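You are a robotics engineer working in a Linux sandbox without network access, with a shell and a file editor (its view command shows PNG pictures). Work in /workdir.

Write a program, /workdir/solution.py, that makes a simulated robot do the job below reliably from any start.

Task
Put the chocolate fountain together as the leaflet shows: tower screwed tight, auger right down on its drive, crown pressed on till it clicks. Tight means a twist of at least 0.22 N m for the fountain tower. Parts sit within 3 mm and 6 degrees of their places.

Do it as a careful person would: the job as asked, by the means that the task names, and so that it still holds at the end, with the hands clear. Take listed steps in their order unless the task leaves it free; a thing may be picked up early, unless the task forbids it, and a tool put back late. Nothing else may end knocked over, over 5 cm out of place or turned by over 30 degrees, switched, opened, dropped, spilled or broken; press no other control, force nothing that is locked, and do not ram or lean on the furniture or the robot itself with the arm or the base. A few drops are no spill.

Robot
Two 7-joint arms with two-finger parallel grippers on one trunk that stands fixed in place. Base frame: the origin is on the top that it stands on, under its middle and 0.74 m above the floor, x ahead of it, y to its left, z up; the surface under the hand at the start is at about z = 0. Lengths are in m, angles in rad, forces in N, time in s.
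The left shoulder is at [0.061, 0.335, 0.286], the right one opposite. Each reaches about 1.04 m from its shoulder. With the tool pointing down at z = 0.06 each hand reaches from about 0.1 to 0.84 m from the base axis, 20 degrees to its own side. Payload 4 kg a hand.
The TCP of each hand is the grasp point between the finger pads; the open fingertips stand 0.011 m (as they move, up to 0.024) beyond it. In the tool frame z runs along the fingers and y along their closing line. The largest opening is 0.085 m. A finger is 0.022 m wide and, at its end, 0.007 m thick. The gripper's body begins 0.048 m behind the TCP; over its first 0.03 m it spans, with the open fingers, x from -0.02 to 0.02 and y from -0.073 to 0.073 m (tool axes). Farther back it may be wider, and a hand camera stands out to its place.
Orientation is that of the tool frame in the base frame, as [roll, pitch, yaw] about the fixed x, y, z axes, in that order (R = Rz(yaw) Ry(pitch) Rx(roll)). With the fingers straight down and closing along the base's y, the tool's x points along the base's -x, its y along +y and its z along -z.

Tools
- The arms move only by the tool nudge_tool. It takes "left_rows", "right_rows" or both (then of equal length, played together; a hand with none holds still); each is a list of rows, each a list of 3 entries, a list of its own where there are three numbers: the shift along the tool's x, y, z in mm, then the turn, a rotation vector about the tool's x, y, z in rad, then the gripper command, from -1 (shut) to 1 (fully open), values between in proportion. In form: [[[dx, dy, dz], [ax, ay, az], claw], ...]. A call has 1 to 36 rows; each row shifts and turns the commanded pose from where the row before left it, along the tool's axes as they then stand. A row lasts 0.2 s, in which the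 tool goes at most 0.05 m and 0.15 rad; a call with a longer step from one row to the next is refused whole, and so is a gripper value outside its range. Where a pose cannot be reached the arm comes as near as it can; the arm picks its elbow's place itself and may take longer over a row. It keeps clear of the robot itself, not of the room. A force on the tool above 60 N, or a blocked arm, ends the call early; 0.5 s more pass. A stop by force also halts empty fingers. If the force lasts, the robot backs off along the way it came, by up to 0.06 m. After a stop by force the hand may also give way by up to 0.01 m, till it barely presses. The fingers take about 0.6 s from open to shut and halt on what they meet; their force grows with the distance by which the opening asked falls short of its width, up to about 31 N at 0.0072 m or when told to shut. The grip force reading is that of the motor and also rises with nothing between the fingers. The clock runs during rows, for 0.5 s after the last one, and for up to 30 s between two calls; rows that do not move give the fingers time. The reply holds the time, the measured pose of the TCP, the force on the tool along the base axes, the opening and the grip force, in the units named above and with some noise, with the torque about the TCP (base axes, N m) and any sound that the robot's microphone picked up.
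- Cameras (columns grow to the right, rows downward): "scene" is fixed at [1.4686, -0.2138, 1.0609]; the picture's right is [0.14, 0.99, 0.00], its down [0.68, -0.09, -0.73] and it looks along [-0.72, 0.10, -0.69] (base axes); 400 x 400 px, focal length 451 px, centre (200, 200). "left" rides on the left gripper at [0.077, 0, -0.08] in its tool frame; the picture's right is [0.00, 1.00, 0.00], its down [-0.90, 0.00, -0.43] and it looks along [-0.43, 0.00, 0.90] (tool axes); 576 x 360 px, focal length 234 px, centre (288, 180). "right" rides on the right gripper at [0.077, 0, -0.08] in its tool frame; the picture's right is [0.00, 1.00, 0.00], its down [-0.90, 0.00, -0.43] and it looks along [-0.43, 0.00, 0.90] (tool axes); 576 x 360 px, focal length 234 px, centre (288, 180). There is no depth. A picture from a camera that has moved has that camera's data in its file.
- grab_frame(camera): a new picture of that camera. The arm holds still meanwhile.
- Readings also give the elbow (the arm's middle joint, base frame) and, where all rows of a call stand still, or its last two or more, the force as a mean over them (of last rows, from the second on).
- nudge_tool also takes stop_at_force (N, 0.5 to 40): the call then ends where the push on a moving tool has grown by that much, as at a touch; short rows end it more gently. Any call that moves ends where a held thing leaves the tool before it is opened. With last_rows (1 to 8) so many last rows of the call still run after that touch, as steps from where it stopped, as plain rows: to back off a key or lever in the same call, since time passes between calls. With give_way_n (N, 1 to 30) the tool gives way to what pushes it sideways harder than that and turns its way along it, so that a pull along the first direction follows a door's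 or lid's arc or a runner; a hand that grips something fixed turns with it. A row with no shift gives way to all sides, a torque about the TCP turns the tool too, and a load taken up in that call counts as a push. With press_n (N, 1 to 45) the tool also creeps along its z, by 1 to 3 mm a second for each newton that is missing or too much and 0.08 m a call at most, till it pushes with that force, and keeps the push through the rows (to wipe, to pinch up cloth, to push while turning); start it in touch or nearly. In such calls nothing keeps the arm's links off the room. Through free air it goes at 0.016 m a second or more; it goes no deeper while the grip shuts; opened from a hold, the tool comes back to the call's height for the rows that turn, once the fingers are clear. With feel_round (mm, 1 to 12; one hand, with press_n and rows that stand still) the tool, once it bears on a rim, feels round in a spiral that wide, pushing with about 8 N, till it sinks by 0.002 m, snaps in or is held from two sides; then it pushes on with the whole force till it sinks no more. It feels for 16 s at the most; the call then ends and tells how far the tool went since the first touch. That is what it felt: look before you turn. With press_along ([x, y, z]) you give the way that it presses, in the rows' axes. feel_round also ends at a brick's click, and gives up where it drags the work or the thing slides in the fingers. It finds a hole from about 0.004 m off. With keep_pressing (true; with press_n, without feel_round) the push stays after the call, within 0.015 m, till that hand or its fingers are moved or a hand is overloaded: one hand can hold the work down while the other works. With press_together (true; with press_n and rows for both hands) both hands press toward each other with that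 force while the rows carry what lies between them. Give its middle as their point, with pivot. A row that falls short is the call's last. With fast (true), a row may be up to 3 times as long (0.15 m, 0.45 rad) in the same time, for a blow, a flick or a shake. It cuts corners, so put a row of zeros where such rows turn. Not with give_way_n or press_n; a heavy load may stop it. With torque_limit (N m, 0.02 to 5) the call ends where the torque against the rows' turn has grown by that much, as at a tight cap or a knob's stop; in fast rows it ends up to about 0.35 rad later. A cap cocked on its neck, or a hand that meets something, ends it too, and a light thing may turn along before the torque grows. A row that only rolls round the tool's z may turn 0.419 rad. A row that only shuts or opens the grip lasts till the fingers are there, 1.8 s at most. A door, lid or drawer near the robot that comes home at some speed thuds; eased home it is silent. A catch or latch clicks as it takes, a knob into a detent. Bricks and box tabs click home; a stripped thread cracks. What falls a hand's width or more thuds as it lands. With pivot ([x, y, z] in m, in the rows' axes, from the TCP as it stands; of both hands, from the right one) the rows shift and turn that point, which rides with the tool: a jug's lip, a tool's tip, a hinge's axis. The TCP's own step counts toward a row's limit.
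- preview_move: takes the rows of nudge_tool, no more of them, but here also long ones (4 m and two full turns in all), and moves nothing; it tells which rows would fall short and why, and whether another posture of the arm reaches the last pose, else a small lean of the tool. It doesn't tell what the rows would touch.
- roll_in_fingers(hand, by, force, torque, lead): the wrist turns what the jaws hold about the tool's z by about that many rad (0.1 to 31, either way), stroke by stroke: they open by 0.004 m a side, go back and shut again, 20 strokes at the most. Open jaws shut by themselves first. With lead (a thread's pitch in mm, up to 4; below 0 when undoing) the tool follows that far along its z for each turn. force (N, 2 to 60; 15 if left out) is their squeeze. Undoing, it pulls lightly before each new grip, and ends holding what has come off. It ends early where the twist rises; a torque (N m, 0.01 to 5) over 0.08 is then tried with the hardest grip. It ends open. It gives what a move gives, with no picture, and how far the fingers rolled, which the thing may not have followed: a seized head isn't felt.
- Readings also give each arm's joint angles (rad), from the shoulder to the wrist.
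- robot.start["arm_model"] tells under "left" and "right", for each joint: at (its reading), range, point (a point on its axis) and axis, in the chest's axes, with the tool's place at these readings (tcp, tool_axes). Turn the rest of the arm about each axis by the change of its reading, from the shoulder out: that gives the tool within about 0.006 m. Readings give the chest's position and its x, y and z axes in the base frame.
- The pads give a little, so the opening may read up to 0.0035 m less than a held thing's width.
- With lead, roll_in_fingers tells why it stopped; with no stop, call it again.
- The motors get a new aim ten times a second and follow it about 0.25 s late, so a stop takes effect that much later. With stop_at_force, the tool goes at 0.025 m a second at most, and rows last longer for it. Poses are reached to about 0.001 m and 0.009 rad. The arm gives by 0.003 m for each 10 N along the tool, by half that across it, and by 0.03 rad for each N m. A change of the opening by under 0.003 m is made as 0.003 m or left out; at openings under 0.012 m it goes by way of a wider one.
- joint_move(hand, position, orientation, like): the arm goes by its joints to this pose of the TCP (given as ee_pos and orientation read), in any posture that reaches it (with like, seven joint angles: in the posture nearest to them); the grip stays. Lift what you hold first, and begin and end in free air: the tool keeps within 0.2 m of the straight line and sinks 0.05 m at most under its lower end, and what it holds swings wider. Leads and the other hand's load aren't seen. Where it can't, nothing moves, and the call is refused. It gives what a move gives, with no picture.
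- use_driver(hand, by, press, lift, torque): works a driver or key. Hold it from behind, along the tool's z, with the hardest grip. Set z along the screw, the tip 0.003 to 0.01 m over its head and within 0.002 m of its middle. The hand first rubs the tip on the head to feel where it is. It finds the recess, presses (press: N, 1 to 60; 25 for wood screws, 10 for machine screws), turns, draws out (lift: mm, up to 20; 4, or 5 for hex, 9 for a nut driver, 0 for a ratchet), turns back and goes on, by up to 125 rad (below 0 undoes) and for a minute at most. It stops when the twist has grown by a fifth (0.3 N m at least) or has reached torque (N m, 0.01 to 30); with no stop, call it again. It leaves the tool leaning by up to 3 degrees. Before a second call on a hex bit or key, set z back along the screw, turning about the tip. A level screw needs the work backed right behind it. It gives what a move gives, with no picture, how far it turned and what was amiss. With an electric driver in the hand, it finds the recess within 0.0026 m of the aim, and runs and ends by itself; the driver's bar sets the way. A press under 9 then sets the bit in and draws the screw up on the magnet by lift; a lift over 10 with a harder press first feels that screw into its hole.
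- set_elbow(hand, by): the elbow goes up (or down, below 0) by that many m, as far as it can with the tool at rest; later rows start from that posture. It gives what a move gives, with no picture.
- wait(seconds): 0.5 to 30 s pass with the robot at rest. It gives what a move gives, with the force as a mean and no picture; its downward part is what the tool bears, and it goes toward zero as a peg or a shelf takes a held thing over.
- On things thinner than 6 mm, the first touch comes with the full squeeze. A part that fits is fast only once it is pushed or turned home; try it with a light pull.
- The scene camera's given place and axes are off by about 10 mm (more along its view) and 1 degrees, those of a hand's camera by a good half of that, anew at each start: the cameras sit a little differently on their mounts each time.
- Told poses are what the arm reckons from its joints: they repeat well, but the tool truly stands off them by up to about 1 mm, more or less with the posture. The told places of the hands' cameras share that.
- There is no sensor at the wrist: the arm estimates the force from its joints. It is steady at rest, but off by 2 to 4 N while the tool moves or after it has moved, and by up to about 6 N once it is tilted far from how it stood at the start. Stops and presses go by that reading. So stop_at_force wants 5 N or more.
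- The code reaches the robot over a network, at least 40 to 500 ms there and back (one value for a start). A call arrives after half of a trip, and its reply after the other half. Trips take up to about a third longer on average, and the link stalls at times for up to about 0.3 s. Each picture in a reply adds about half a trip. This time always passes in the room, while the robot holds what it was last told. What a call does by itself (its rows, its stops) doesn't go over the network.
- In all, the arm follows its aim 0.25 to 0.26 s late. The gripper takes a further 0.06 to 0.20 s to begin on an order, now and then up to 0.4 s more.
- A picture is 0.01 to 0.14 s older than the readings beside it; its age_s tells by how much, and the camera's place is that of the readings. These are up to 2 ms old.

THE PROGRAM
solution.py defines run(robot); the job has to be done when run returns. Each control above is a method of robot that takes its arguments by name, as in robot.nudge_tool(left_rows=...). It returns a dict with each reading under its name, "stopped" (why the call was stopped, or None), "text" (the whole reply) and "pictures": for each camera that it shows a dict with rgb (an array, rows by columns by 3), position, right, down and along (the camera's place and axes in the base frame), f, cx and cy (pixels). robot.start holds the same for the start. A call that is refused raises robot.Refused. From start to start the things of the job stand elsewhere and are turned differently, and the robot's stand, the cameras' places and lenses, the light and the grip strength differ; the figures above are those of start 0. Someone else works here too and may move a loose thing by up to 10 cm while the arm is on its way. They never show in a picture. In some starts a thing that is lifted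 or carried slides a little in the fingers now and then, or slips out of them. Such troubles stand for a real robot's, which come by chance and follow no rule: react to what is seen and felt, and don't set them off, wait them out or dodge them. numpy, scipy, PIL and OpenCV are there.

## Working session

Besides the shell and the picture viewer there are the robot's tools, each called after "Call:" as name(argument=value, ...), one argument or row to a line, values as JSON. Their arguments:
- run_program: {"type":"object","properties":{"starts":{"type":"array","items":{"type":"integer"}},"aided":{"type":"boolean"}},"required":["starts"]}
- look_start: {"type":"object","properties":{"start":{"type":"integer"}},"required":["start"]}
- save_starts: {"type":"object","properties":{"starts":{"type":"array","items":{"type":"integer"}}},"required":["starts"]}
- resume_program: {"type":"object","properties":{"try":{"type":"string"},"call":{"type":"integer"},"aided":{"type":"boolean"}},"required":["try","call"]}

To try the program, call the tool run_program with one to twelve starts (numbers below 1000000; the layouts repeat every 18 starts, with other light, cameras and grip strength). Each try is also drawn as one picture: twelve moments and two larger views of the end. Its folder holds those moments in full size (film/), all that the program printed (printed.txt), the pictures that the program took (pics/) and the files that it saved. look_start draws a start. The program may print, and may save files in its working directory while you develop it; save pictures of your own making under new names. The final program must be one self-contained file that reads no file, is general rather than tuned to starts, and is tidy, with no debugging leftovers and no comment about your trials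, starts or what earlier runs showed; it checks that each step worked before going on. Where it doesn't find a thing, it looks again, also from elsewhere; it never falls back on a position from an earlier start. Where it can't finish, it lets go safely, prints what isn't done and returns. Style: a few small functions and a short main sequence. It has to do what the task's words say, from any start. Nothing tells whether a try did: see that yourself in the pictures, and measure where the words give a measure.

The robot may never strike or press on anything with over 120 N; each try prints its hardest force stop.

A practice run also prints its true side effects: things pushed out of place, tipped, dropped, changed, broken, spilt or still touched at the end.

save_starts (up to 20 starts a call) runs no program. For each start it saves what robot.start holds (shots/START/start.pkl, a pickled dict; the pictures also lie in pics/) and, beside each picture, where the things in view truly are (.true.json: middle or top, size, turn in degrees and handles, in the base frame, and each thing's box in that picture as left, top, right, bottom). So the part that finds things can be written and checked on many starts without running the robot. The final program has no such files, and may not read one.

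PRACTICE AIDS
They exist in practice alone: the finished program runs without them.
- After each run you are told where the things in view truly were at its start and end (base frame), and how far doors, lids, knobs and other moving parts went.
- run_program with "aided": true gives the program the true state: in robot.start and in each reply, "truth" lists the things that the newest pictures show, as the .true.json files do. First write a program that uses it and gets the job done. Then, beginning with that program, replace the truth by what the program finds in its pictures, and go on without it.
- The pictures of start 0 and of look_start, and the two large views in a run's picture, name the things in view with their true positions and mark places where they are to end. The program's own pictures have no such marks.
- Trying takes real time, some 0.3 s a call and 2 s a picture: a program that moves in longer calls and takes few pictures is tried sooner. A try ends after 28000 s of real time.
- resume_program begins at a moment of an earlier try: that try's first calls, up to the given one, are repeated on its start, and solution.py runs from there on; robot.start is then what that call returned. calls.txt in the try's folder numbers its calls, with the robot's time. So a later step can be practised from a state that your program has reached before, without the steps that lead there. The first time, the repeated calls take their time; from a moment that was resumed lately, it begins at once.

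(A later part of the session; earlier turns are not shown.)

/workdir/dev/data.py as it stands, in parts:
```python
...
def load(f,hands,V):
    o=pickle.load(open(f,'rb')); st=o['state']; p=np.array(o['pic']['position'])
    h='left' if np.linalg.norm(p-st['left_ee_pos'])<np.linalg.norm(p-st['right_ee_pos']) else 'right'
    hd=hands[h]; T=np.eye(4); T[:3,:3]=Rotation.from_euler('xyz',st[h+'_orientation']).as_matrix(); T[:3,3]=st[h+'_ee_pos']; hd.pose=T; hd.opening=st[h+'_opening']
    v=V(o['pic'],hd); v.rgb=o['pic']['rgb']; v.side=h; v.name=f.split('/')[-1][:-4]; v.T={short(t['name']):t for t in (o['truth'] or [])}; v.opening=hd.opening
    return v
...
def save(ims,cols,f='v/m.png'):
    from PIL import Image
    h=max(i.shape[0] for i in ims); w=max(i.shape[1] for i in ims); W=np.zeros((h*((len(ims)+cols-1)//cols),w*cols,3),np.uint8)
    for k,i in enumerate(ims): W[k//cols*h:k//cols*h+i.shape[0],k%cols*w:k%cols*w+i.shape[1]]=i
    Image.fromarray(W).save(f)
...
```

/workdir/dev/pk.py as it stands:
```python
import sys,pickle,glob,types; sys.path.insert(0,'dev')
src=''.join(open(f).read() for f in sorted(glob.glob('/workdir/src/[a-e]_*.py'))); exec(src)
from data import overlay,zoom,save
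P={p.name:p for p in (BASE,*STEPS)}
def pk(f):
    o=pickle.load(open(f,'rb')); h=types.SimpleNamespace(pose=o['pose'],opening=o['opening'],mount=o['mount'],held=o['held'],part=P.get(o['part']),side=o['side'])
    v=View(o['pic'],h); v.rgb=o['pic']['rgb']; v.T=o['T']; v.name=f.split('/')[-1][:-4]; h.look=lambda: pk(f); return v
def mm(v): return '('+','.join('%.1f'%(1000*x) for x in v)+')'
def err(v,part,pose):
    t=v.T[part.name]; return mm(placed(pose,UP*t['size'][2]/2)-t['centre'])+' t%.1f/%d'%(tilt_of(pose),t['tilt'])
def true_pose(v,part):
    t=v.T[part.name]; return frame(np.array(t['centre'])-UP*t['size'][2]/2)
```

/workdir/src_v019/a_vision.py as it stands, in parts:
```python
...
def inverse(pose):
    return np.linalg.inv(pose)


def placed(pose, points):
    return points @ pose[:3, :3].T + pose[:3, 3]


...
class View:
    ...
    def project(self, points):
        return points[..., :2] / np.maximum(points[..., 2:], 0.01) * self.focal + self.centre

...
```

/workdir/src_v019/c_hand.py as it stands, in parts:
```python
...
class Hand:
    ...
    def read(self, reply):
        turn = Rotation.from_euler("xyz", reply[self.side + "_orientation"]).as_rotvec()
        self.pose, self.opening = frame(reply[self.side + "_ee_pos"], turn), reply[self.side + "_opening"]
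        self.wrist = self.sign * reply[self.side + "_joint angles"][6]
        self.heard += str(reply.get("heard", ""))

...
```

```bash
cd /workdir; grep -n "crown" runs/020_start113/log.txt | grep -v "#" | sed -e 's/ \[[0-9.]*s\]//' | awk '$2>520' | cut -c1-130 | head -50; grep -B12 -m1 "passed its limit" runs/020_start113/log.txt | cut -c1-200; grep -B4 -m1 "crown slipped" runs/020_start113/log.txt | cut -c1-200
```

```text
342: 534 TROUBLE in put the crown slipped out of the fingers
353: 547 on_fountain crown None 0.73 0.11 0.21
359: 556 scan crown 0.39 (401.9,-376.0,27.3) t81.0 ERR(32.2,-408.9,7.6) tt162
367: 591 scan crown 0.31 (378.0,27.4,8.0) t0.0 ERR(-6.0,-1.6,1.0) tt162
368: 591 scan crown 0.31 (378.0,27.4,8.0) t0.0 ERR(-6.0,-1.6,1.0) tt162
369: 591 scan crown 0.39 (395.0,26.4,27.3) t81.0 ERR(-3.3,1.0,7.6) tt162
378: 622 scan crown 0.35 (415.2,-374.9,8.0) t0.0 ERR(31.2,-403.9,1.0) tt162
379: 622 scan crown 0.35 (415.2,-374.9,8.0) t0.0 ERR(31.2,-403.9,1.0) tt162
380: 622 scan crown 0.44 (401.7,-353.5,27.3) t81.0 ERR(18.9,-397.3,7.6) tt162
388: 648 scan crown 0.30 (374.7,26.2,27.3) t81.0 ERR(0.2,8.5,7.6) tt162
396: 676 scan crown 0.32 (426.7,-378.3,8.0) t0.0 ERR(42.7,-407.3,1.0) tt162
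397: 676 scan crown 0.32 (426.7,-378.3,8.0) t0.0 ERR(42.7,-407.3,1.0) tt162
398: 676 scan crown 0.43 (433.6,-380.2,27.3) t81.0 ERR(35.3,-413.1,7.6) tt162
406: 709 scan crown 0.38 (408.8,35.7,27.3) t81.0 ERR(10.0,5.3,7.6) tt162
412: 736 scan crown 0.32 (394.7,27.1,27.3) t81.0 ERR(-4.0,-0.0,7.6) tt162
420: 764 scan crown 0.51 (436.6,-403.0,27.3) t81.0 ERR(42.8,-421.0,7.6) tt162
421: 764 choose_grip crown right lean 38 x-head -36
431: 799 TROUBLE in take the crown is not where it was seen
439: 812 scan crown 0.34 (389.3,-399.8,8.0) t0.0 ERR(5.3,-428.8,1.0) tt162
440: 812 scan crown 0.34 (389.3,-399.8,8.0) t0.0 ERR(5.3,-428.8,1.0) tt162
441: 812 scan crown 0.35 (392.7,-377.8,27.3) t81.0 ERR(5.6,-421.3,7.6) tt162
449: 836 scan crown 0.31 (377.9,29.0,8.0) t0.0 ERR(-6.1,0.0,1.0) tt162
450: 836 scan crown 0.31 (377.9,29.0,8.0) t0.0 ERR(-6.1,0.0,1.0) tt162
451: 836 scan crown 0.39 (395.3,26.8,27.3) t81.0 ERR(-3.1,1.3,7.6) tt162
460: 867 scan crown 0.45 (373.4,-379.5,27.3) t81.0 ERR(-4.5,-422.0,7.6) tt162
468: 893 scan crown 0.38 (387.6,59.3,27.3) t81.0 ERR(1.6,15.6,7.6) tt162
476: 922 scan crown 0.30 (395.7,-418.4,8.0) t0.0 ERR(11.7,-447.4,1.0) tt162
477: 922 scan crown 0.30 (395.7,-418.4,8.0) t0.0 ERR(11.7,-447.4,1.0) tt162
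478: 922 scan crown 0.41 (411.8,-420.5,27.3) t81.0 ERR(14.6,-442.6,7.6) tt162
486: 954 scan crown 0.33 (410.0,31.7,27.3) t81.0 ERR(11.2,4.1,7.6) tt162
499:1009 scan crown 0.31 (389.1,35.0,8.0) t0.0 ERR(5.1,6.0,1.0) tt162
500:1009 scan crown 0.31 (389.1,35.0,8.0) t0.0 ERR(5.1,6.0,1.0) tt162
501:1009 choose_grip crown right lean 18 x-head -71
507:1038 TROUBLE in take the crown is not where it was seen
515:1050 scan crown 0.31 (376.2,-412.4,8.0) t0.0 ERR(-7.8,-441.4,1.0) tt162
516:1050 scan crown 0.31 (376.2,-412.4,8.0) t0.0 ERR(-7.8,-441.4,1.0) tt162
517:1050 scan crown 0.38 (398.0,-399.4,27.3) t81.0 ERR(6.7,-441.3,7.6) tt162
525:1073 scan crown 0.31 (377.6,29.0,8.0) t0.0 ERR(-6.4,-0.0,1.0) tt162
526:1073 scan crown 0.31 (377.6,29.0,8.0) t0.0 ERR(-6.4,-0.0,1.0) tt162
527:1073 scan crown 0.42 (395.3,26.1,27.3) t81.0 ERR(-2.9,1.3,7.6) tt162
536:1103 scan crown 0.44 (371.1,-393.4,27.3) t81.0 ERR(-11.4,-437.2,7.6) tt162
544:1128 scan crown 0.30 (129.7,133.5,27.3) t81.0 ERR(-265.1,94.4,7.6) tt162
552:1155 scan crown 0.41 (400.6,-437.6,27.3) t81.0 ERR(3.2,-460.2,7.6) tt162
560:1184 scan crown 0.38 (409.3,36.3,27.3) t81.0 ERR(10.6,5.5,7.6) tt162
573:1238 scan crown 0.31 (388.3,34.1,8.0) t0.0 ERR(4.3,5.1,1.0) tt162
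574:1238 scan crown 0.31 (388.3,34.1,8.0) t0.0 ERR(4.3,5.1,1.0) tt162
575:1238 choose_grip crown right lean 38 x-head 83
581:1267 TROUBLE in take the crown is not where it was seen
589:1281 scan crown 0.33 (338.1,-444.8,8.0) t0.0 ERR(-45.9,-473.8,1.0) tt162
590:1281 scan crown 0.33 (338.1,-444.8,8.0) t0.0 ERR(-45.9,-473.8,1.0) tt162
1465   #539 l 3 (119.5,119.7,419.5) op85.2  q1=0.6 q7=0.2 el0.69     
1468   #540 joint_move left [-0.297, 0.211, 0.051, 1.257, -0.012, 1.672, 0.028] 
1472   #542 r 17 (428.8,35.4,320.5) op85.2  q1=0.6 q7=-0.3 el0.65     
1473   #543 r 1 (429.0,35.3,320.6) op85.2  q1=0.6 q7=-0.3 el0.65     
1473 look p544 [0.3s]
1475   #545 r 3 (420.1,-50.8,319.7) op85.2  q1=0.4 q7=-0.1 el0.68     
1475 look p546 [0.3s]
1475 scan crown 0.30 (388.6,34.3,8.0) t0.0 ERR(4.6,5.3,1.0) tt162 [2.8s]
1475 scan crown 0.30 (388.6,34.3,8.0) t0.0 ERR(4.6,5.3,1.0) tt162 [2.9s]
1475 choose_grip crown right lean 38 x-head 28 [0.5s]
1498   #548 r 1 (420.3,-50.2,320.0) op67.2  q1=0.4 q7=-0.1 el0.68     
1503    MOVED leaflet [0.394, -0.564, 0.133] [0.395, -0.561, 0.133] t 0
1503   #549 r 18 (331.3,-484.4,219.9) op67.2  q1=-0.7 q7=2.1 el0.69    STOP stopped in row 17 (right hand): the force on the tool passed its limit at 93 N (the readings are from after the stop); t 
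 527   #268 r 12 (206.5,125.9,43.9) op67.2 g0 q1=0.9 q7=-0.7 el0.58 F[-1.6, -0.4, 0.8] Tz-0.05 {'stop_at_force': 8}   
 529   #269 r 1 (206.5,125.9,43.9) op46.8  q1=0.9 q7=-0.7 el0.58     
 530   #270 r 1 (206.7,125.6,74.5) op46.8  q1=0.9 q7=-0.7 el0.59    rel[-1, 0, 20] t0 z39  
 534   #272 r 18 (351.6,-36.2,318.3) op12.8  q1=0.3 q7=-0.2 el0.69    rel[70, -26, 296] t162 z-1 STOP stopped in row 18 (right hand): the held thing left the tool; the commanded pose is now the measur
 534 TROUBLE in put the crown slipped out of the fingers
```

View /workdir/runs/020_start113/film.png

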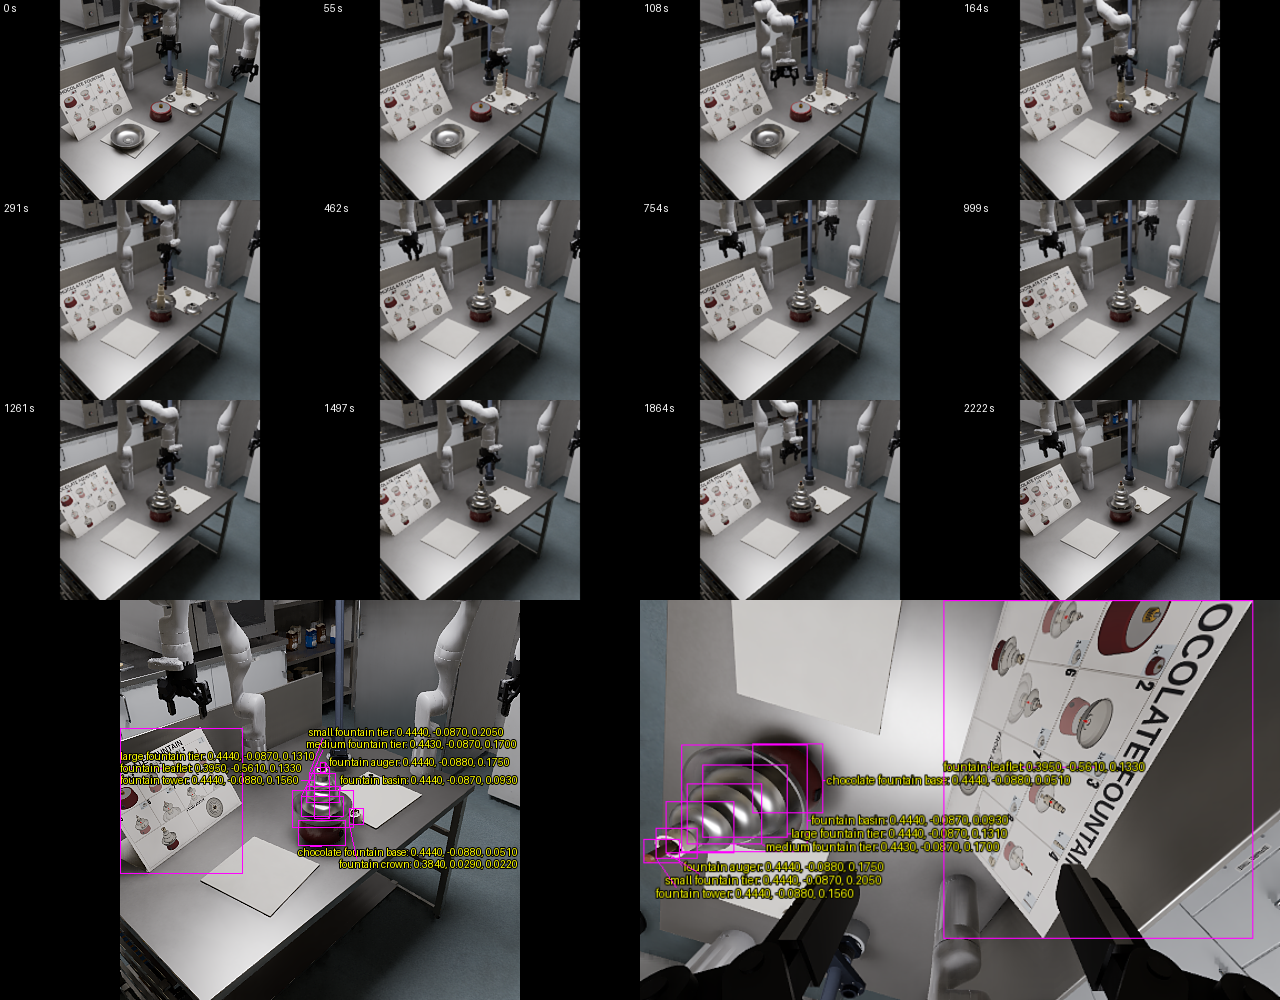

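```bash
cd /workdir; for r in runs/020*; do grep -H -B2 "TROUBLE in \(put\|take\) the .* slipped" $r/log.txt | grep "#" | sed -e 's/runs.020_start//' -e 's/.log.txt//' -e 's/(.... hand.*//' -e 's/(..... hand.*//' -e 's/  */ /g' | cut -c1-150; done; grep -h -B6 "TROUBLE in measure_held" runs/020_start108/log.txt runs/020_start112/log.txt | cut -c1-170; grep -h "measure_held.*ax(.*,3[0-9]\.\|measure_held.*ax(.*,2[0-9]\." runs/020*/log.txt | awk '{print $(NF-1)}' | sort | tr '\n' ' '
```

```text
111- 329 #175 r 2 (109.0,95.7,214.9) op12.0 q1=1.1 q7=-0.6 el0.67 rel[1, 0, 91] t0 z39 
111- 332 #177 r 15 (309.9,-4.9,314.8) op0.0 q1=0.7 q7=-0.2 el0.69 rel[20, -36, 296] t90 z5 STOP stopped in row 13 
112- 135 #77 r 1 (622.7,-248.6,82.4) op6.5 q1=0.2 q7=0.2 el0.60 rel[1, 74, 75] t5 z2 
112- 137 #79 r 11 (615.6,-243.6,186.6) op0.0 q1=0.2 q7=0.4 el0.64 rel[0, 18, 172] t0 z8 STOP stopped in row 5 
113- 449 #229 l 2 (263.4,-3.0,73.9) op40.0 q1=2.6 q7=1.6 el0.29 rel[-16, 0, 16] t0 z38 
113- 451 #231 l 12 (263.4,-2.8,189.2) op0.0 q1=2.6 q7=1.5 el0.38 rel[-150, 0, 73] t0 z8 STOP stopped in row 5 
113- 530 #270 r 1 (206.7,125.6,74.5) op46.8 q1=0.9 q7=-0.7 el0.59 rel[-1, 0, 20] t0 z39 
113- 534 #272 r 18 (351.6,-36.2,318.3) op12.8 q1=0.3 q7=-0.2 el0.69 rel[70, -26, 296] t162 z-1 STOP stopped in row 18 
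115- 368 #201 l 1 (259.7,280.6,42.6) op47.3 q1=-0.9 q7=2.7 el0.40 
115- 369 #202 l 2 (259.9,280.6,72.7) op15.1 q1=-0.9 q7=2.7 el0.43 rel[-47, 5, 19] t6 z-2 STOP stopped in row 2 
 150   #79 r 12 (466.2,-155.3,185.7) op4.1  q1=0.4 q7=-0.0 el0.67    rel[8, 79, 54] t1 z137  
 150 look p080 [0.4s]
 150 measure_held (9.6,71.9,72.9) ax(1.3,32.6,-94.5) ERR(0.4,1.5,-0.2) tt1 0.36 0.82 0.76 [1.4s]
 150 track_fountain moved 0.1 (433.3,-93.2) ERR(0.3,0.8,-0.5) tt0 0.82 0.76 0.77 [0.0s]
 154   #81 r 8 (352.4,-47.5,166.3) op4.9  q1=0.8 q7=-0.5 el0.67    rel[7, 74, 69] t7 z89  
 154 look p082 [0.3s]
 154 TROUBLE in measure_held the basin does not sit right in the fingers
--
 168   #95 r 11 (601.5,-229.1,53.0) op34.3 g0 q1=0.3 q7=0.1 el0.59 F[1.2, -0.5, -0.1] Tz-0.24 {'stop_at_force': 8}   
 170    MOVED basin [0.673, -0.285, 0.029] [0.672, -0.289, 0.03] t 1
 170   #96 r 1 (602.0,-228.9,53.0) op2.7  q1=0.3 q7=0.1 el0.59     
 171   #97 r 1 (601.3,-228.5,84.2) op3.6  q1=0.2 q7=0.1 el0.60    rel[-4, 73, 75] t7 z-1  
 174   #99 r 10 (485.0,-148.2,186.3) op5.3  q1=0.4 q7=0.1 el0.67    rel[-2, 29, 109] t43 z-13  
 174 look p100 [0.3s]
 174 TROUBLE in measure_held the basin does not sit right in the fingers
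0.43 0.52 0.63 0.66 0.66 0.66 0.68 0.68 0.69 0.70 0.72 0.72 0.73 0.74 0.74 0.75 0.75 0.76 0.76 0.76 0.76 0.78 0.80 0.82 0.82 
```

```bash
cd /workdir; cat dev/data.py | head -40; grep "look p" runs/020_start113/log.txt | awk '$1>535 && $1<1010 {printf "%s:%s ",$1,$3}'; python - <<'E'
exec(open('dev/pk.py').read())
from PIL import Image
fs=[l.split()[2] for l in open('runs/020_start113/log.txt') if ' look p' in l and 535<int(l.split()[0])<800]
T=[]
for f in fs:
    o=pickle.load(open('runs/020_start113/%s.pkl'%f,'rb')); v=pk('runs/020_start113/%s.pkl'%f)
    px=v.project(placed(inverse(v.camera),np.array([0.384,0.029,0.022]))).astype(int)
    if 30<px[0]<546 and 30<px[1]<330: T.append(cv2.resize(v.rgb[px[1]-30:px[1]+30,px[0]-30:px[0]+30],(240,240),interpolation=cv2.INTER_CUBIC))
T+=[T[0]*0]*(-len(T)%5); Image.fromarray(np.vstack([np.hstack(T[i:i+5]) for i in range(0,len(T),5)])).save('v/m.png')
E
```

```text
import sys,pickle,glob; sys.path.insert(0,'src')
import numpy as np, cv2
from scipy.spatial.transform import Rotation
class H:
    def __init__(s): s.mount=np.eye(4)
def short(n): return n.replace('fountain ','').replace('chocolate ','')
def load(f,hands,V):
    o=pickle.load(open(f,'rb')); st=o['state']; p=np.array(o['pic']['position'])
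    h='left' if np.linalg.norm(p-st['left_ee_pos'])<np.linalg.norm(p-st['right_ee_pos']) else 'right'
    hd=hands[h]; T=np.eye(4); T[:3,:3]=Rotation.from_euler('xyz',st[h+'_orientation']).as_matrix(); T[:3,3]=st[h+'_ee_pos']; hd.pose=T; hd.opening=st[h+'_opening']
    v=V(o['pic'],hd); v.rgb=o['pic']['rgb']; v.side=h; v.name=f.split('/')[-1][:-4]; v.T={short(t['name']):t for t in (o['truth'] or [])}; v.opening=hd.opening
    return v
def overlay(v,items,sc=2):
    im=v.rgb.copy(); im[v.free==0]=im[v.free==0]*0.7+np.array([0,0,60]); im=cv2.resize(im,None,fx=sc,fy=sc,interpolation=cv2.INTER_CUBIC)
    for shape,pose in items:
        seen=np.linalg.inv(v.camera)@pose
        P,n,f,gap,free=v.match(shape,seen)
        for u,g in zip(v.project(P@seen[:3,:3].T+seen[:3,3])[free],gap[free]):
            cv2.circle(im,tuple(np.round((u+.5)*sc-.5).astype(int)),1 if sc>2 else 0,(0,255,0) if g<1 else (255,0,255),-1)
    return im
def save(ims,cols,f='v/m.png'):
    from PIL import Image
    h=max(i.shape[0] for i in ims); w=max(i.shape[1] for i in ims); W=np.zeros((h*((len(ims)+cols-1)//cols),w*cols,3),np.uint8)
    for k,i in enumerate(ims): W[k//cols*h:k//cols*h+i.shape[0],k%cols*w:k%cols*w+i.shape[1]]=i
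    Image.fromarray(W).save(f)
def zoom(v,items,size=430,pad=1.15):
    shape,pose=items[0]; seen=np.linalg.inv(v.camera)@pose; P=v.outline(shape,seen)[0]; u=v.project(P@seen[:3,:3].T+seen[:3,3]); u=np.clip(u,0,[575,359])
    c=(u.max(0)+u.min(0))/2; h=max(12,(u.max(0)-u.min(0)).max()/2*pad); s=size/2/h
    M=np.array([[s,0,size/2-s*c[0]],[0,s,size/2-s*c[1]]]); im=v.rgb.copy(); im[v.free==0]=im[v.free==0]*0.7+np.array([0,0,60]); im=cv2.warpAffine(im,M,(size,size),flags=cv2.INTER_CUBIC)
    for shape,pose in items:
        seen=np.linalg.inv(v.camera)@pose; P,n,f,gap,free=v.match(shape,seen)
        for u,g in zip(v.project(P@seen[:3,:3].T+seen[:3,3])[free],gap[free]): cv2.circle(im,tuple(np.round(M@[*u,1]).astype(int)),1,(0,255,0) if g<1 else (255,0,255),-1)
    cv2.putText(im,v.name,(3,14),0,0.5,(255,255,0)); return im
545:p280 547:p282 555:p286 556:p288 589:p294 591:p296 620:p303 622:p305 646:p311 648:p313 675:p319 676:p321 707:p327 709:p329 734:p333 736:p335 763:p341 764:p343 794:p347 799:p349 811:p355 812:p357 834:p363 836:p365 865:p372 867:p374 891:p380 893:p382 921:p388 922:p390 952:p396 954:p398 980:p402 981:p404 1008:p410 1009:p412 
```

View /workdir/v/m.png

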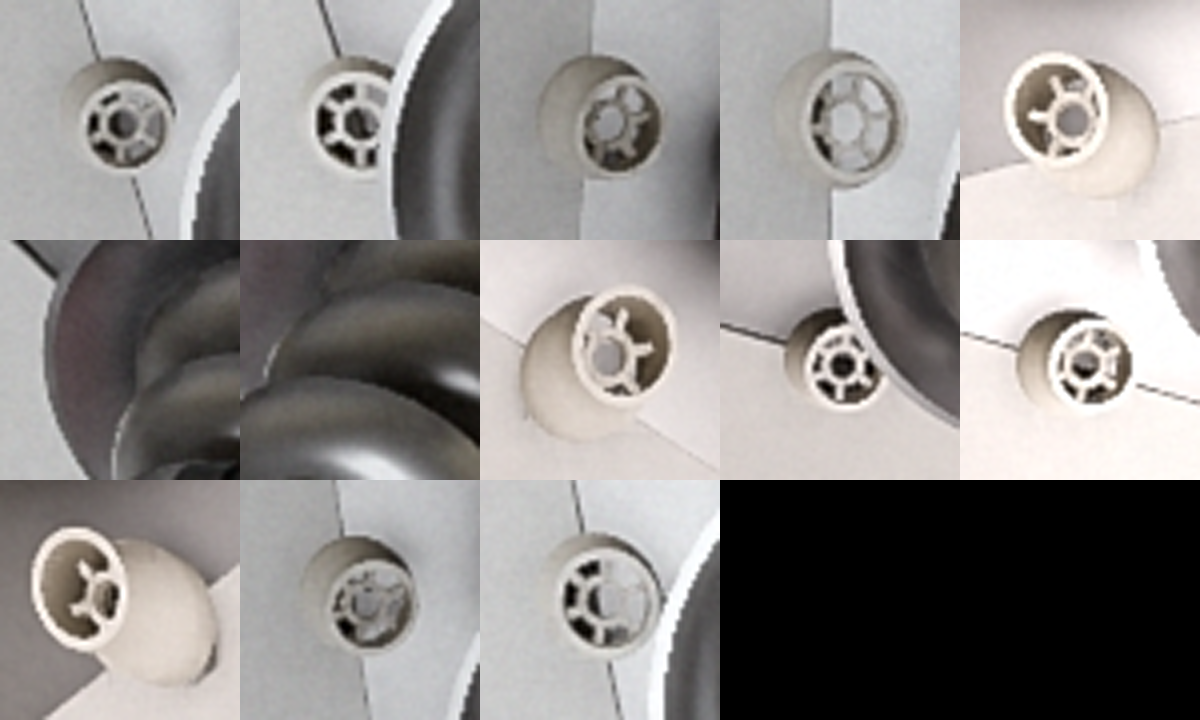

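```bash
cd /workdir && ls && wc -l src/*.py && cat dev/build.sh && cat src/a_vision.py
```

```text
dev
pics
runs
shots
solution.py
src
src_v016
src_v019
start0
v
  345 src/a_vision.py
  107 src/b_parts.py
  149 src/c_hand.py
  163 src/d_bench.py
  337 src/e_steps.py
 1101 total
#!/bin/sh
cd /workdir; cat src/[a-e]_*.py > solution.py; [ "$1" = final ] || cat dev/trace.py >> solution.py; [ -f dev/$1.py ] && cat dev/$1.py >> solution.py; python -c "import ast;ast.parse(open('solution.py').read())" && wc -l solution.py
"""Puts the chocolate fountain together, guided by the two hand cameras and by touch."""
from contextlib import suppress
from dataclasses import dataclass
from itertools import product

import cv2
import numpy as np
from scipy.optimize import least_squares
from scipy.spatial.transform import Rotation

UP = np.array([0.0, 0.0, 1.0])
DIRECTIONS = 12


# ---------------------------------------------------------------- poses (4 x 4 matrices)

def unit(v):
    return v / (np.linalg.norm(v, axis=-1, keepdims=True) + 1e-12)


def frame(place=(0, 0, 0), turn=(0, 0, 0)):
    pose = np.eye(4)
    pose[:3, :3] = Rotation.from_rotvec(turn).as_matrix()
    pose[:3, 3] = place
    return pose


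def inverse(pose):
    return np.linalg.inv(pose)


def placed(pose, points):
    return points @ pose[:3, :3].T + pose[:3, 3]


def shifted(pose, by):
    return frame(by) @ pose


def turn_of(pose):
    return Rotation.from_matrix(pose[:3, :3]).as_rotvec()


def tilt_of(pose):
    return np.degrees(np.arccos(np.clip(pose[2, 2], -1, 1)))


def distance(a, b):
    return np.linalg.norm(a[:3, 3] - b[:3, 3])


def spokes(angles):
    return np.stack([np.cos(angles), np.sin(angles), 0 * angles], axis=-1)


def grid(*axes):
    return np.stack(np.meshgrid(*axes), axis=-1).reshape(-1, len(axes))


# ---------------------------------------------------------------- shapes

class Shape:
    """A turned part, from closed (radius, height) outlines in mm.

    A helix is (radius, from, to, pitch); ribs are (number, inner radius, outer radius, width, height).
    """

    def __init__(self, *outlines, helix=None, ribs=None, tint=None):
        self.loops = [np.array(outline, float) for outline in outlines]
        self.helix, self.ribs, self.tint = helix, ribs, tint
        self.period = 2 * np.pi if helix else 2 * np.pi / ribs[0] if ribs else 0
        self.corners = np.vstack(self.loops) / 1000
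        self.sides = np.vstack([np.roll(loop, -1, 0) - loop for loop in self.loops]) / 1000
        self.sides_before = np.vstack([loop - np.roll(loop, 1, 0) for loop in self.loops]) / 1000
        self.radius, self.height = self.corners.max(0)
        self.spacing = min(0.003, np.sqrt(self.radius * (self.radius + self.height)) / 30)
        self.hull = self.swept(np.maximum(self.corners, [helix[0] / 1000 if helix else 0, 0]), 16)
        self.body = self.swept(np.vstack([self.corners + share * self.sides for share in (0.2, 0.5, 0.8)]), 3)
        self.body *= [0.8, 0.8, 1]

    @staticmethod
    def swept(profile, count):
        out = spokes(np.linspace(0, 2 * np.pi, count, endpoint=False))[:, None]
        return (out * profile[:, :1] + UP * profile[:, 1:]).reshape(-1, 3)

    def gaps(self, points):
        """The distance of each point from the part's surface."""
        offsets = np.c_[np.hypot(points[:, 0], points[:, 1]), points[:, 2]][:, None] - self.corners
        share = np.clip((offsets * self.sides).sum(2) / (self.sides ** 2).sum(1), 0, 1)
        return np.linalg.norm(offsets - share[..., None] * self.sides, axis=2).min(1) - 0.007 * bool(self.helix)

    def rings(self, eye):
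        """Points and tangents of the circles that are creases or contours."""
        counts = np.ceil(2 * np.pi * self.corners[:, 0] / self.spacing).astype(int)
        k = np.repeat(np.arange(len(counts)), counts)
        out = spokes(np.concatenate([np.linspace(0, 2 * np.pi, n, endpoint=False) for n in counts]))
        points = out * self.corners[k, :1] + UP * self.corners[k, 1:]
        sight = np.c_[-(eye - points)[:, 2], ((eye - points) * out).sum(1)]
        before, after = unit(self.sides_before[k]), unit(self.sides[k])
        keep = ((before * after).sum(1) < 0.7) | ((before * sight).sum(1) * (after * sight).sum(1) < 0)
        return points[keep], np.cross(UP, out)[keep]

    def flanks(self, eye):
        """Points and tangents of the straight contours of the cones and cylinders."""
        counts = np.round(np.abs(self.sides[:, 1]) / self.spacing).astype(int)
        k = np.tile(np.repeat(np.arange(len(counts)), counts), 2)
        share = np.tile(np.concatenate([(np.arange(n) + 0.5) / max(n, 1) for n in counts]), 2)
        (r, z), (dr, dz) = (self.corners[k] + share[:, None] * self.sides[k]).T, unit(self.sides[k]).T
        cosine = (r - dr / dz * (z - eye[2])) / (np.hypot(eye[0], eye[1]) + 1e-9)
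        side = np.repeat([1, -1], len(k) // 2)
        out = spokes(np.arctan2(eye[1], eye[0]) + side * np.arccos(np.clip(cosine, -1, 1)))
        keep = (np.abs(cosine) < 1) & (r > 0)
        return (out * r[:, None] + UP * z[:, None])[keep], (out * dr[:, None] + UP * dz[:, None])[keep]

    def flights(self, eye):
        """Points and tangents of the half of the helix that faces the eye."""
        radius, low, high, pitch = np.array(self.helix) / 1000
        z = np.arange(low, high, abs(pitch) / 32)
        out = spokes(2 * np.pi * z / pitch)
        keep = out[:, :2] @ unit(eye[:2]) > -0.3
        tangents = unit(np.cross(UP, out) * 2 * np.pi * radius + UP * pitch)
        return (out * radius + UP * z[:, None])[keep], tangents[keep]

    def rib_edges(self):
        """Points and tangents of both edges of each rib."""
        inner, outer, width, height = np.array(self.ribs[1:]) / 1000
        angle, side, r = grid(np.arange(self.ribs[0]) * self.period, [-0.5, 0.5], np.linspace(inner, outer, 7)).T
        out = spokes(angle)
        return out * r[:, None] + np.cross(UP, out) * width * side[:, None] + UP * height, out

    def hides(self, points, eye):
        """Whether the line of sight to each point passes through one of the part's faces."""
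        ray = unit(eye - points)
        start = points + 0.0015 * ray
        flat = np.abs(self.sides[:, 1]) < 1e-6
        rise = np.where(flat, 1e-5, self.sides[:, 1])
        r0 = self.corners[:, 0] + self.sides[:, 0] / rise * (start[:, 2:] - self.corners[:, 1])
        r1 = self.sides[:, 0] / rise * ray[:, 2:]
        a = (ray[:, :2] ** 2).sum(1)[:, None] - r1 ** 2 + 1e-12
        b = (start[:, :2] * ray[:, :2]).sum(1)[:, None] - r0 * r1
        c = (start[:, :2] ** 2).sum(1)[:, None] - r0 ** 2
        half = np.sqrt(np.maximum(b * b - a * c, 0)) / np.abs(a)
        far = -b / a + np.array([half, -half])
        share = (start[:, 2:] + far * ray[:, 2:] - self.corners[:, 1]) / rise
        return ((half > np.where(flat, 0, 0.001)) & (far > 0) & (share > 0) & (share < 1)).any(axis=(0, 2))

    def edges(self, eye):
        """The edges that an eye sees, all in the part's own frame."""
        found = [self.rings(eye), self.flanks(eye)] + ([self.rib_edges()] if self.ribs else [])
        if self.helix:
            steep = abs(unit(eye - UP * self.height / 2)[2]) > 0.7
            found = [(p[keep], t[keep]) for p, t in found for keep in [p[:, 2] >= steep * self.helix[2] / 1000]]
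            found.append(self.flights(eye))
        points, tangents = (np.vstack(rows) for rows in zip(*found))
        seen = ~self.hides(points, eye)
        return points[seen], tangents[seen]


# ---------------------------------------------------------------- pictures

def edge_points(rgb):
    """For each pixel: whether an edge runs through it, where exactly, and the angle of its normal."""
    lab = cv2.GaussianBlur(cv2.cvtColor(rgb.astype(np.float32) / 255, cv2.COLOR_RGB2Lab), (0, 0), 0.7)
    gx, gy = cv2.Scharr(lab, -1, 1, 0, scale=1 / 32), cv2.Scharr(lab, -1, 0, 1, scale=1 / 32)
    xx, yy, xy = (gx * gx).sum(2), (gy * gy).sum(2), (gx * gy).sum(2)
    angle = np.arctan2(cv2.GaussianBlur(2 * xy, (0, 0), 1), cv2.GaussianBlur(xx - yy, (0, 0), 1)) / 2
    slope = np.sqrt((xx + yy + np.hypot(xx - yy, 2 * xy)) / 2)
    pixels = np.dstack(np.meshgrid(np.arange(rgb.shape[1]), np.arange(rgb.shape[0]))).astype(np.float32)
    normal = np.dstack([np.cos(angle), np.sin(angle)])
    ahead, behind = (cv2.remap(slope, pixels + way * normal, None, cv2.INTER_CUBIC) for way in (1, -1))
    bend = 2 * slope - ahead - behind
    grain = np.percentile(slope, 30)
    crest = (slope >= ahead) & (slope > behind) & (slope > 0.4 + 1.6 * grain) & (bend > 0.15 * slope)
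    _, chain, sizes, _ = cv2.connectedComponentsWithStats(crest.astype(np.uint8))
    exact = pixels + normal * ((ahead - behind) / (2 * np.maximum(bend, 1e-6)))[..., None]
    return crest & (sizes[chain, cv2.CC_STAT_AREA] >= 6), exact, angle


def tints(rgb):
    """Where the picture is cream and where it is brown, measured against its own light greys."""
    level = np.log(cv2.GaussianBlur(rgb.astype(np.float32), (0, 0), 1) + 6)
    hue = level[..., :1] - level[..., 1:]
    hue -= np.median(hue[level[..., 1] >= np.percentile(level[..., 1], 70)], axis=0)
    return {"brown": hue[..., 0] > 0.12, "cream": (hue[..., 1] > 0.05) & (hue[..., 0] < 0.15)}


def fingertip(opening):
    """How far the fingertips stand beyond the TCP."""
    return np.sqrt(0.0571 ** 2 - (opening / 2 - 0.0047) ** 2) - 0.032


def finger_hulls(opening):
    """Corners of the fingers and of their links, in the tool frame."""
    tip, gap = fingertip(opening), opening / 2 + 0.0005
    pad = np.vstack([grid([-0.012, 0.012], [gap, gap + 0.014], [tip + 0.001]),
                     grid([-0.014, 0.014], [gap, gap + 0.02], [tip - 0.04])])
    link = np.vstack([grid([-0.019, 0.019], [gap + 0.003, gap + 0.033], [tip - 0.037]),
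                      grid([-0.021, 0.021], [0.008, 0.073], [-0.075])])
    return [corners * [1, side, 1] for corners in (pad, link) for side in (1, -1)]


class View:
    """A picture of a hand camera, with its edges sorted by direction."""

    def __init__(self, picture, hand):
        self.hand, self.tool = hand, hand.pose
        self.told = frame(picture["position"])
        axes = np.column_stack([picture["right"], picture["down"], picture["along"]])
        self.told[:3, :3] = Rotation.from_matrix(axes).as_matrix()
        self.focal, self.centre = picture["f"], np.array([picture["cx"], picture["cy"]]) - 0.5
        self.tints = tints(picture["rgb"])
        crest, exact, angle = edge_points(picture["rgb"])
        self.free = np.pad(np.ones(np.array(crest.shape) - 6, np.uint8), 3)
        for corners in finger_hulls(hand.opening):
            self.blank(placed(self.tool, corners))
        crest[0, 0], angle[0, 0] = True, np.nan
        self.points, self.nearest, self.answer = exact[crest], [], []
        for k in range(DIRECTIONS):
            chosen = crest & ~(np.cos(2 * angle - 2 * np.pi * k / DIRECTIONS) < 0.76)
            gap, label = cv2.distanceTransformWithLabels(1 - chosen.astype(np.uint8), cv2.DIST_L2, 5,
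                                                         labelType=cv2.DIST_LABEL_PIXEL)
            self.nearest.append(np.flatnonzero(chosen[crest]).astype(np.int32)[label - 1])
            near = np.exp(-gap ** 2 / 5)
            self.answer.append((near - cv2.blur(near, (17, 17))).astype(np.float16))
        self.nearest, self.answer = np.array(self.nearest), np.array(self.answer)

    @property
    def camera(self):
        return self.told @ self.hand.mount

    def project(self, points):
        return points[..., :2] / np.maximum(points[..., 2:], 0.01) * self.focal + self.centre

    def blank(self, corners):
        """Leaves out the part of the picture that these corners span."""
        pixels = self.project(placed(inverse(self.camera), corners))
        cv2.fillConvexPoly(self.free, cv2.convexHull(pixels.round().astype(np.int32)), 0)

    def cells(self, pixels):
        """Row and column of each place in the picture, and whether the view is free there."""
        column, row = (np.clip(pixels[..., i].round(), 0, self.free.shape[1 - i] - 1).astype(int) for i in (0, 1))
        return row, column, self.free[row, column] > 0

    def outline(self, shape, seen):
        """Distinct edge points of a shape whose pose in the camera is `seen`, with their normals and directions."""
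        points, tangents = shape.edges(inverse(seen)[:3, 3])
        local = placed(seen, points)
        cells = np.round(local[:, :2] / local[:, 2:] * placed(seen, UP * shape.height / 2)[2] / (1.4 * shape.spacing))
        distinct = np.unique(cells @ [1, 4096], return_index=True)[1]
        points, tangents = points[distinct], tangents[distinct]
        along = unit(self.project(placed(seen, points + 1e-4 * tangents)) - self.project(placed(seen, points)))
        normals = along[:, ::-1] * [1, -1]
        classes = np.round(np.arctan2(normals[:, 1], normals[:, 0]) / np.pi * DIRECTIONS).astype(int) % DIRECTIONS
        return points, normals, classes

    def match(self, shape, seen):
        """Each edge point with its normal, the nearest edge in the picture, the gap to it, and whether in view."""
        points, normals, classes = self.outline(shape, seen)
        pixels = self.project(placed(seen, points))
        row, column, free = self.cells(pixels)
        found = self.points[self.nearest[classes, row, column]]
        across = ((pixels - found) * normals).sum(1)
        gap = np.sqrt(np.maximum(((pixels - found) ** 2).sum(1) - 0.8, across ** 2))
        return points, normals, found, np.where(free, gap, 99), free

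    def colouring(self, shape, body):
        """1 where these points of the shape's body have its colour, less where they don't."""
        if shape.tint is None:
            return 1
        row, column, free = self.cells(self.project(body))
        share = (self.tints[shape.tint][row, column] & free).sum(-1) / (free.sum(-1) + 1)
        return np.minimum(1, 0.4 + 2 * share)

    def support(self, shape, pose):
        """The share of the shape's edges that the picture bears out; ribs count more, so that mere rings get little."""
        seen = inverse(self.camera) @ pose
        points, *_, gap, free = self.match(shape, seen)
        weights = 1 + 2 * (points[:, 2] == shape.ribs[-1] / 1000) if shape.ribs else np.ones(len(points))
        share = weights @ np.exp(-gap ** 2 / 1.3) / max(weights @ free, 0.6 * weights.sum(), 1)
        return share * self.colouring(shape, placed(seen, shape.body))

    def sweep(self, shape, pose, shifts):
        """A rough support for the shape at each of these shifts from a pose."""
        back = inverse(self.camera)
        points, _, classes = self.outline(shape, back @ pose)
        every = slice(None, None, 1 + len(points) // 160)
        shifts = (shifts @ back[:3, :3].T)[:, None]
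        row, column, free = self.cells(self.project(placed(back @ pose, points[every]) + shifts))
        total = (self.answer[classes[every], row, column] * free).sum(1, dtype=np.float32)
        colouring = self.colouring(shape, placed(back @ pose, shape.body) + shifts)
        return colouring * total / np.maximum(free.sum(1), 0.6 * free.shape[1] + 1)


# ---------------------------------------------------------------- fitting shapes to pictures

def fit(scene, spread, blurs=(2.5, 2, 1.5, 1.2, 1, 0.8, 0.7, 0.7)):
    """The unknowns x, each expected within its spread, for which the shapes of scene(x) lie on the pictures' edges.

    scene(x) lists (view, shape, pose of the shape in that view's camera).
    """
    x, steps = np.zeros(len(spread)), np.diag(spread) * 0.001
    for blur in blurs:
        nearby = [scene(x + step) for step in steps]
        matrix, pull = np.eye(len(x)), -x / spread
        for k, (view, shape, seen) in enumerate(scene(x)):
            points, normals, found, gap, _ = view.match(shape, seen)
            errors = np.array([((view.project(placed(pose, points)) - found) * normals).sum(1)
                               for pose in [seen] + [other[k][2] for other in nearby]])
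            slopes = (errors[1:] - errors[0]) / 0.001
            weighted = slopes / (1 + (gap / blur) ** 2 / 2) ** 3
            matrix, pull = matrix + weighted @ slopes.T, pull - weighted @ errors[0]
        x = x + np.linalg.solve(matrix, pull) * spread
    return x


def refine(views, shape, pose, spread, pivot=None):
    """Support and pose of the best fit near a pose; spread holds the shifts and turns to expect about the pivot."""
    pivot = pose @ frame(UP * shape.height / 2) if pivot is None else pivot
    offset, backs = inverse(pivot) @ pose, [inverse(view.camera) for view in views]

    def moved(x):
        return pivot @ frame(x[:3], x[3:6]) @ offset @ frame(turn=UP * x[6])

    pose = moved(fit(lambda x: [(view, shape, back @ moved(x)) for view, back in zip(views, backs)],
                     np.r_[spread, shape.period / 20 + 1e-6]))
    return np.mean([view.support(shape, pose) for view in views]), pose


def search(views, shape, poses, shifts, spread, pivot=None, keep=6, spins=6):
    """Support and pose of the best fit among these poses, each shifted by any of the shifts."""
    spins = np.unique(np.arange(spins) * shape.period / spins)
    rough = []
    for pose in (pose @ frame(turn=UP * spin) for pose in poses for spin in spins):
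        supports = sum(view.sweep(shape, pose, shifts) for view in views)
        rough.append((supports.max(), shifted(pose, shifts[supports.argmax()])))
    rough.sort(key=lambda hit: -hit[0])
    return max((refine(views, shape, pose, spread, pivot) for _, pose in rough[:keep]), key=lambda hit: hit[0])


def span(half, step):
    return np.arange(-round(half / step), round(half / step) + 1) * step


def square(half, step):
    return grid(span(half, step), span(half, step), [0])
```

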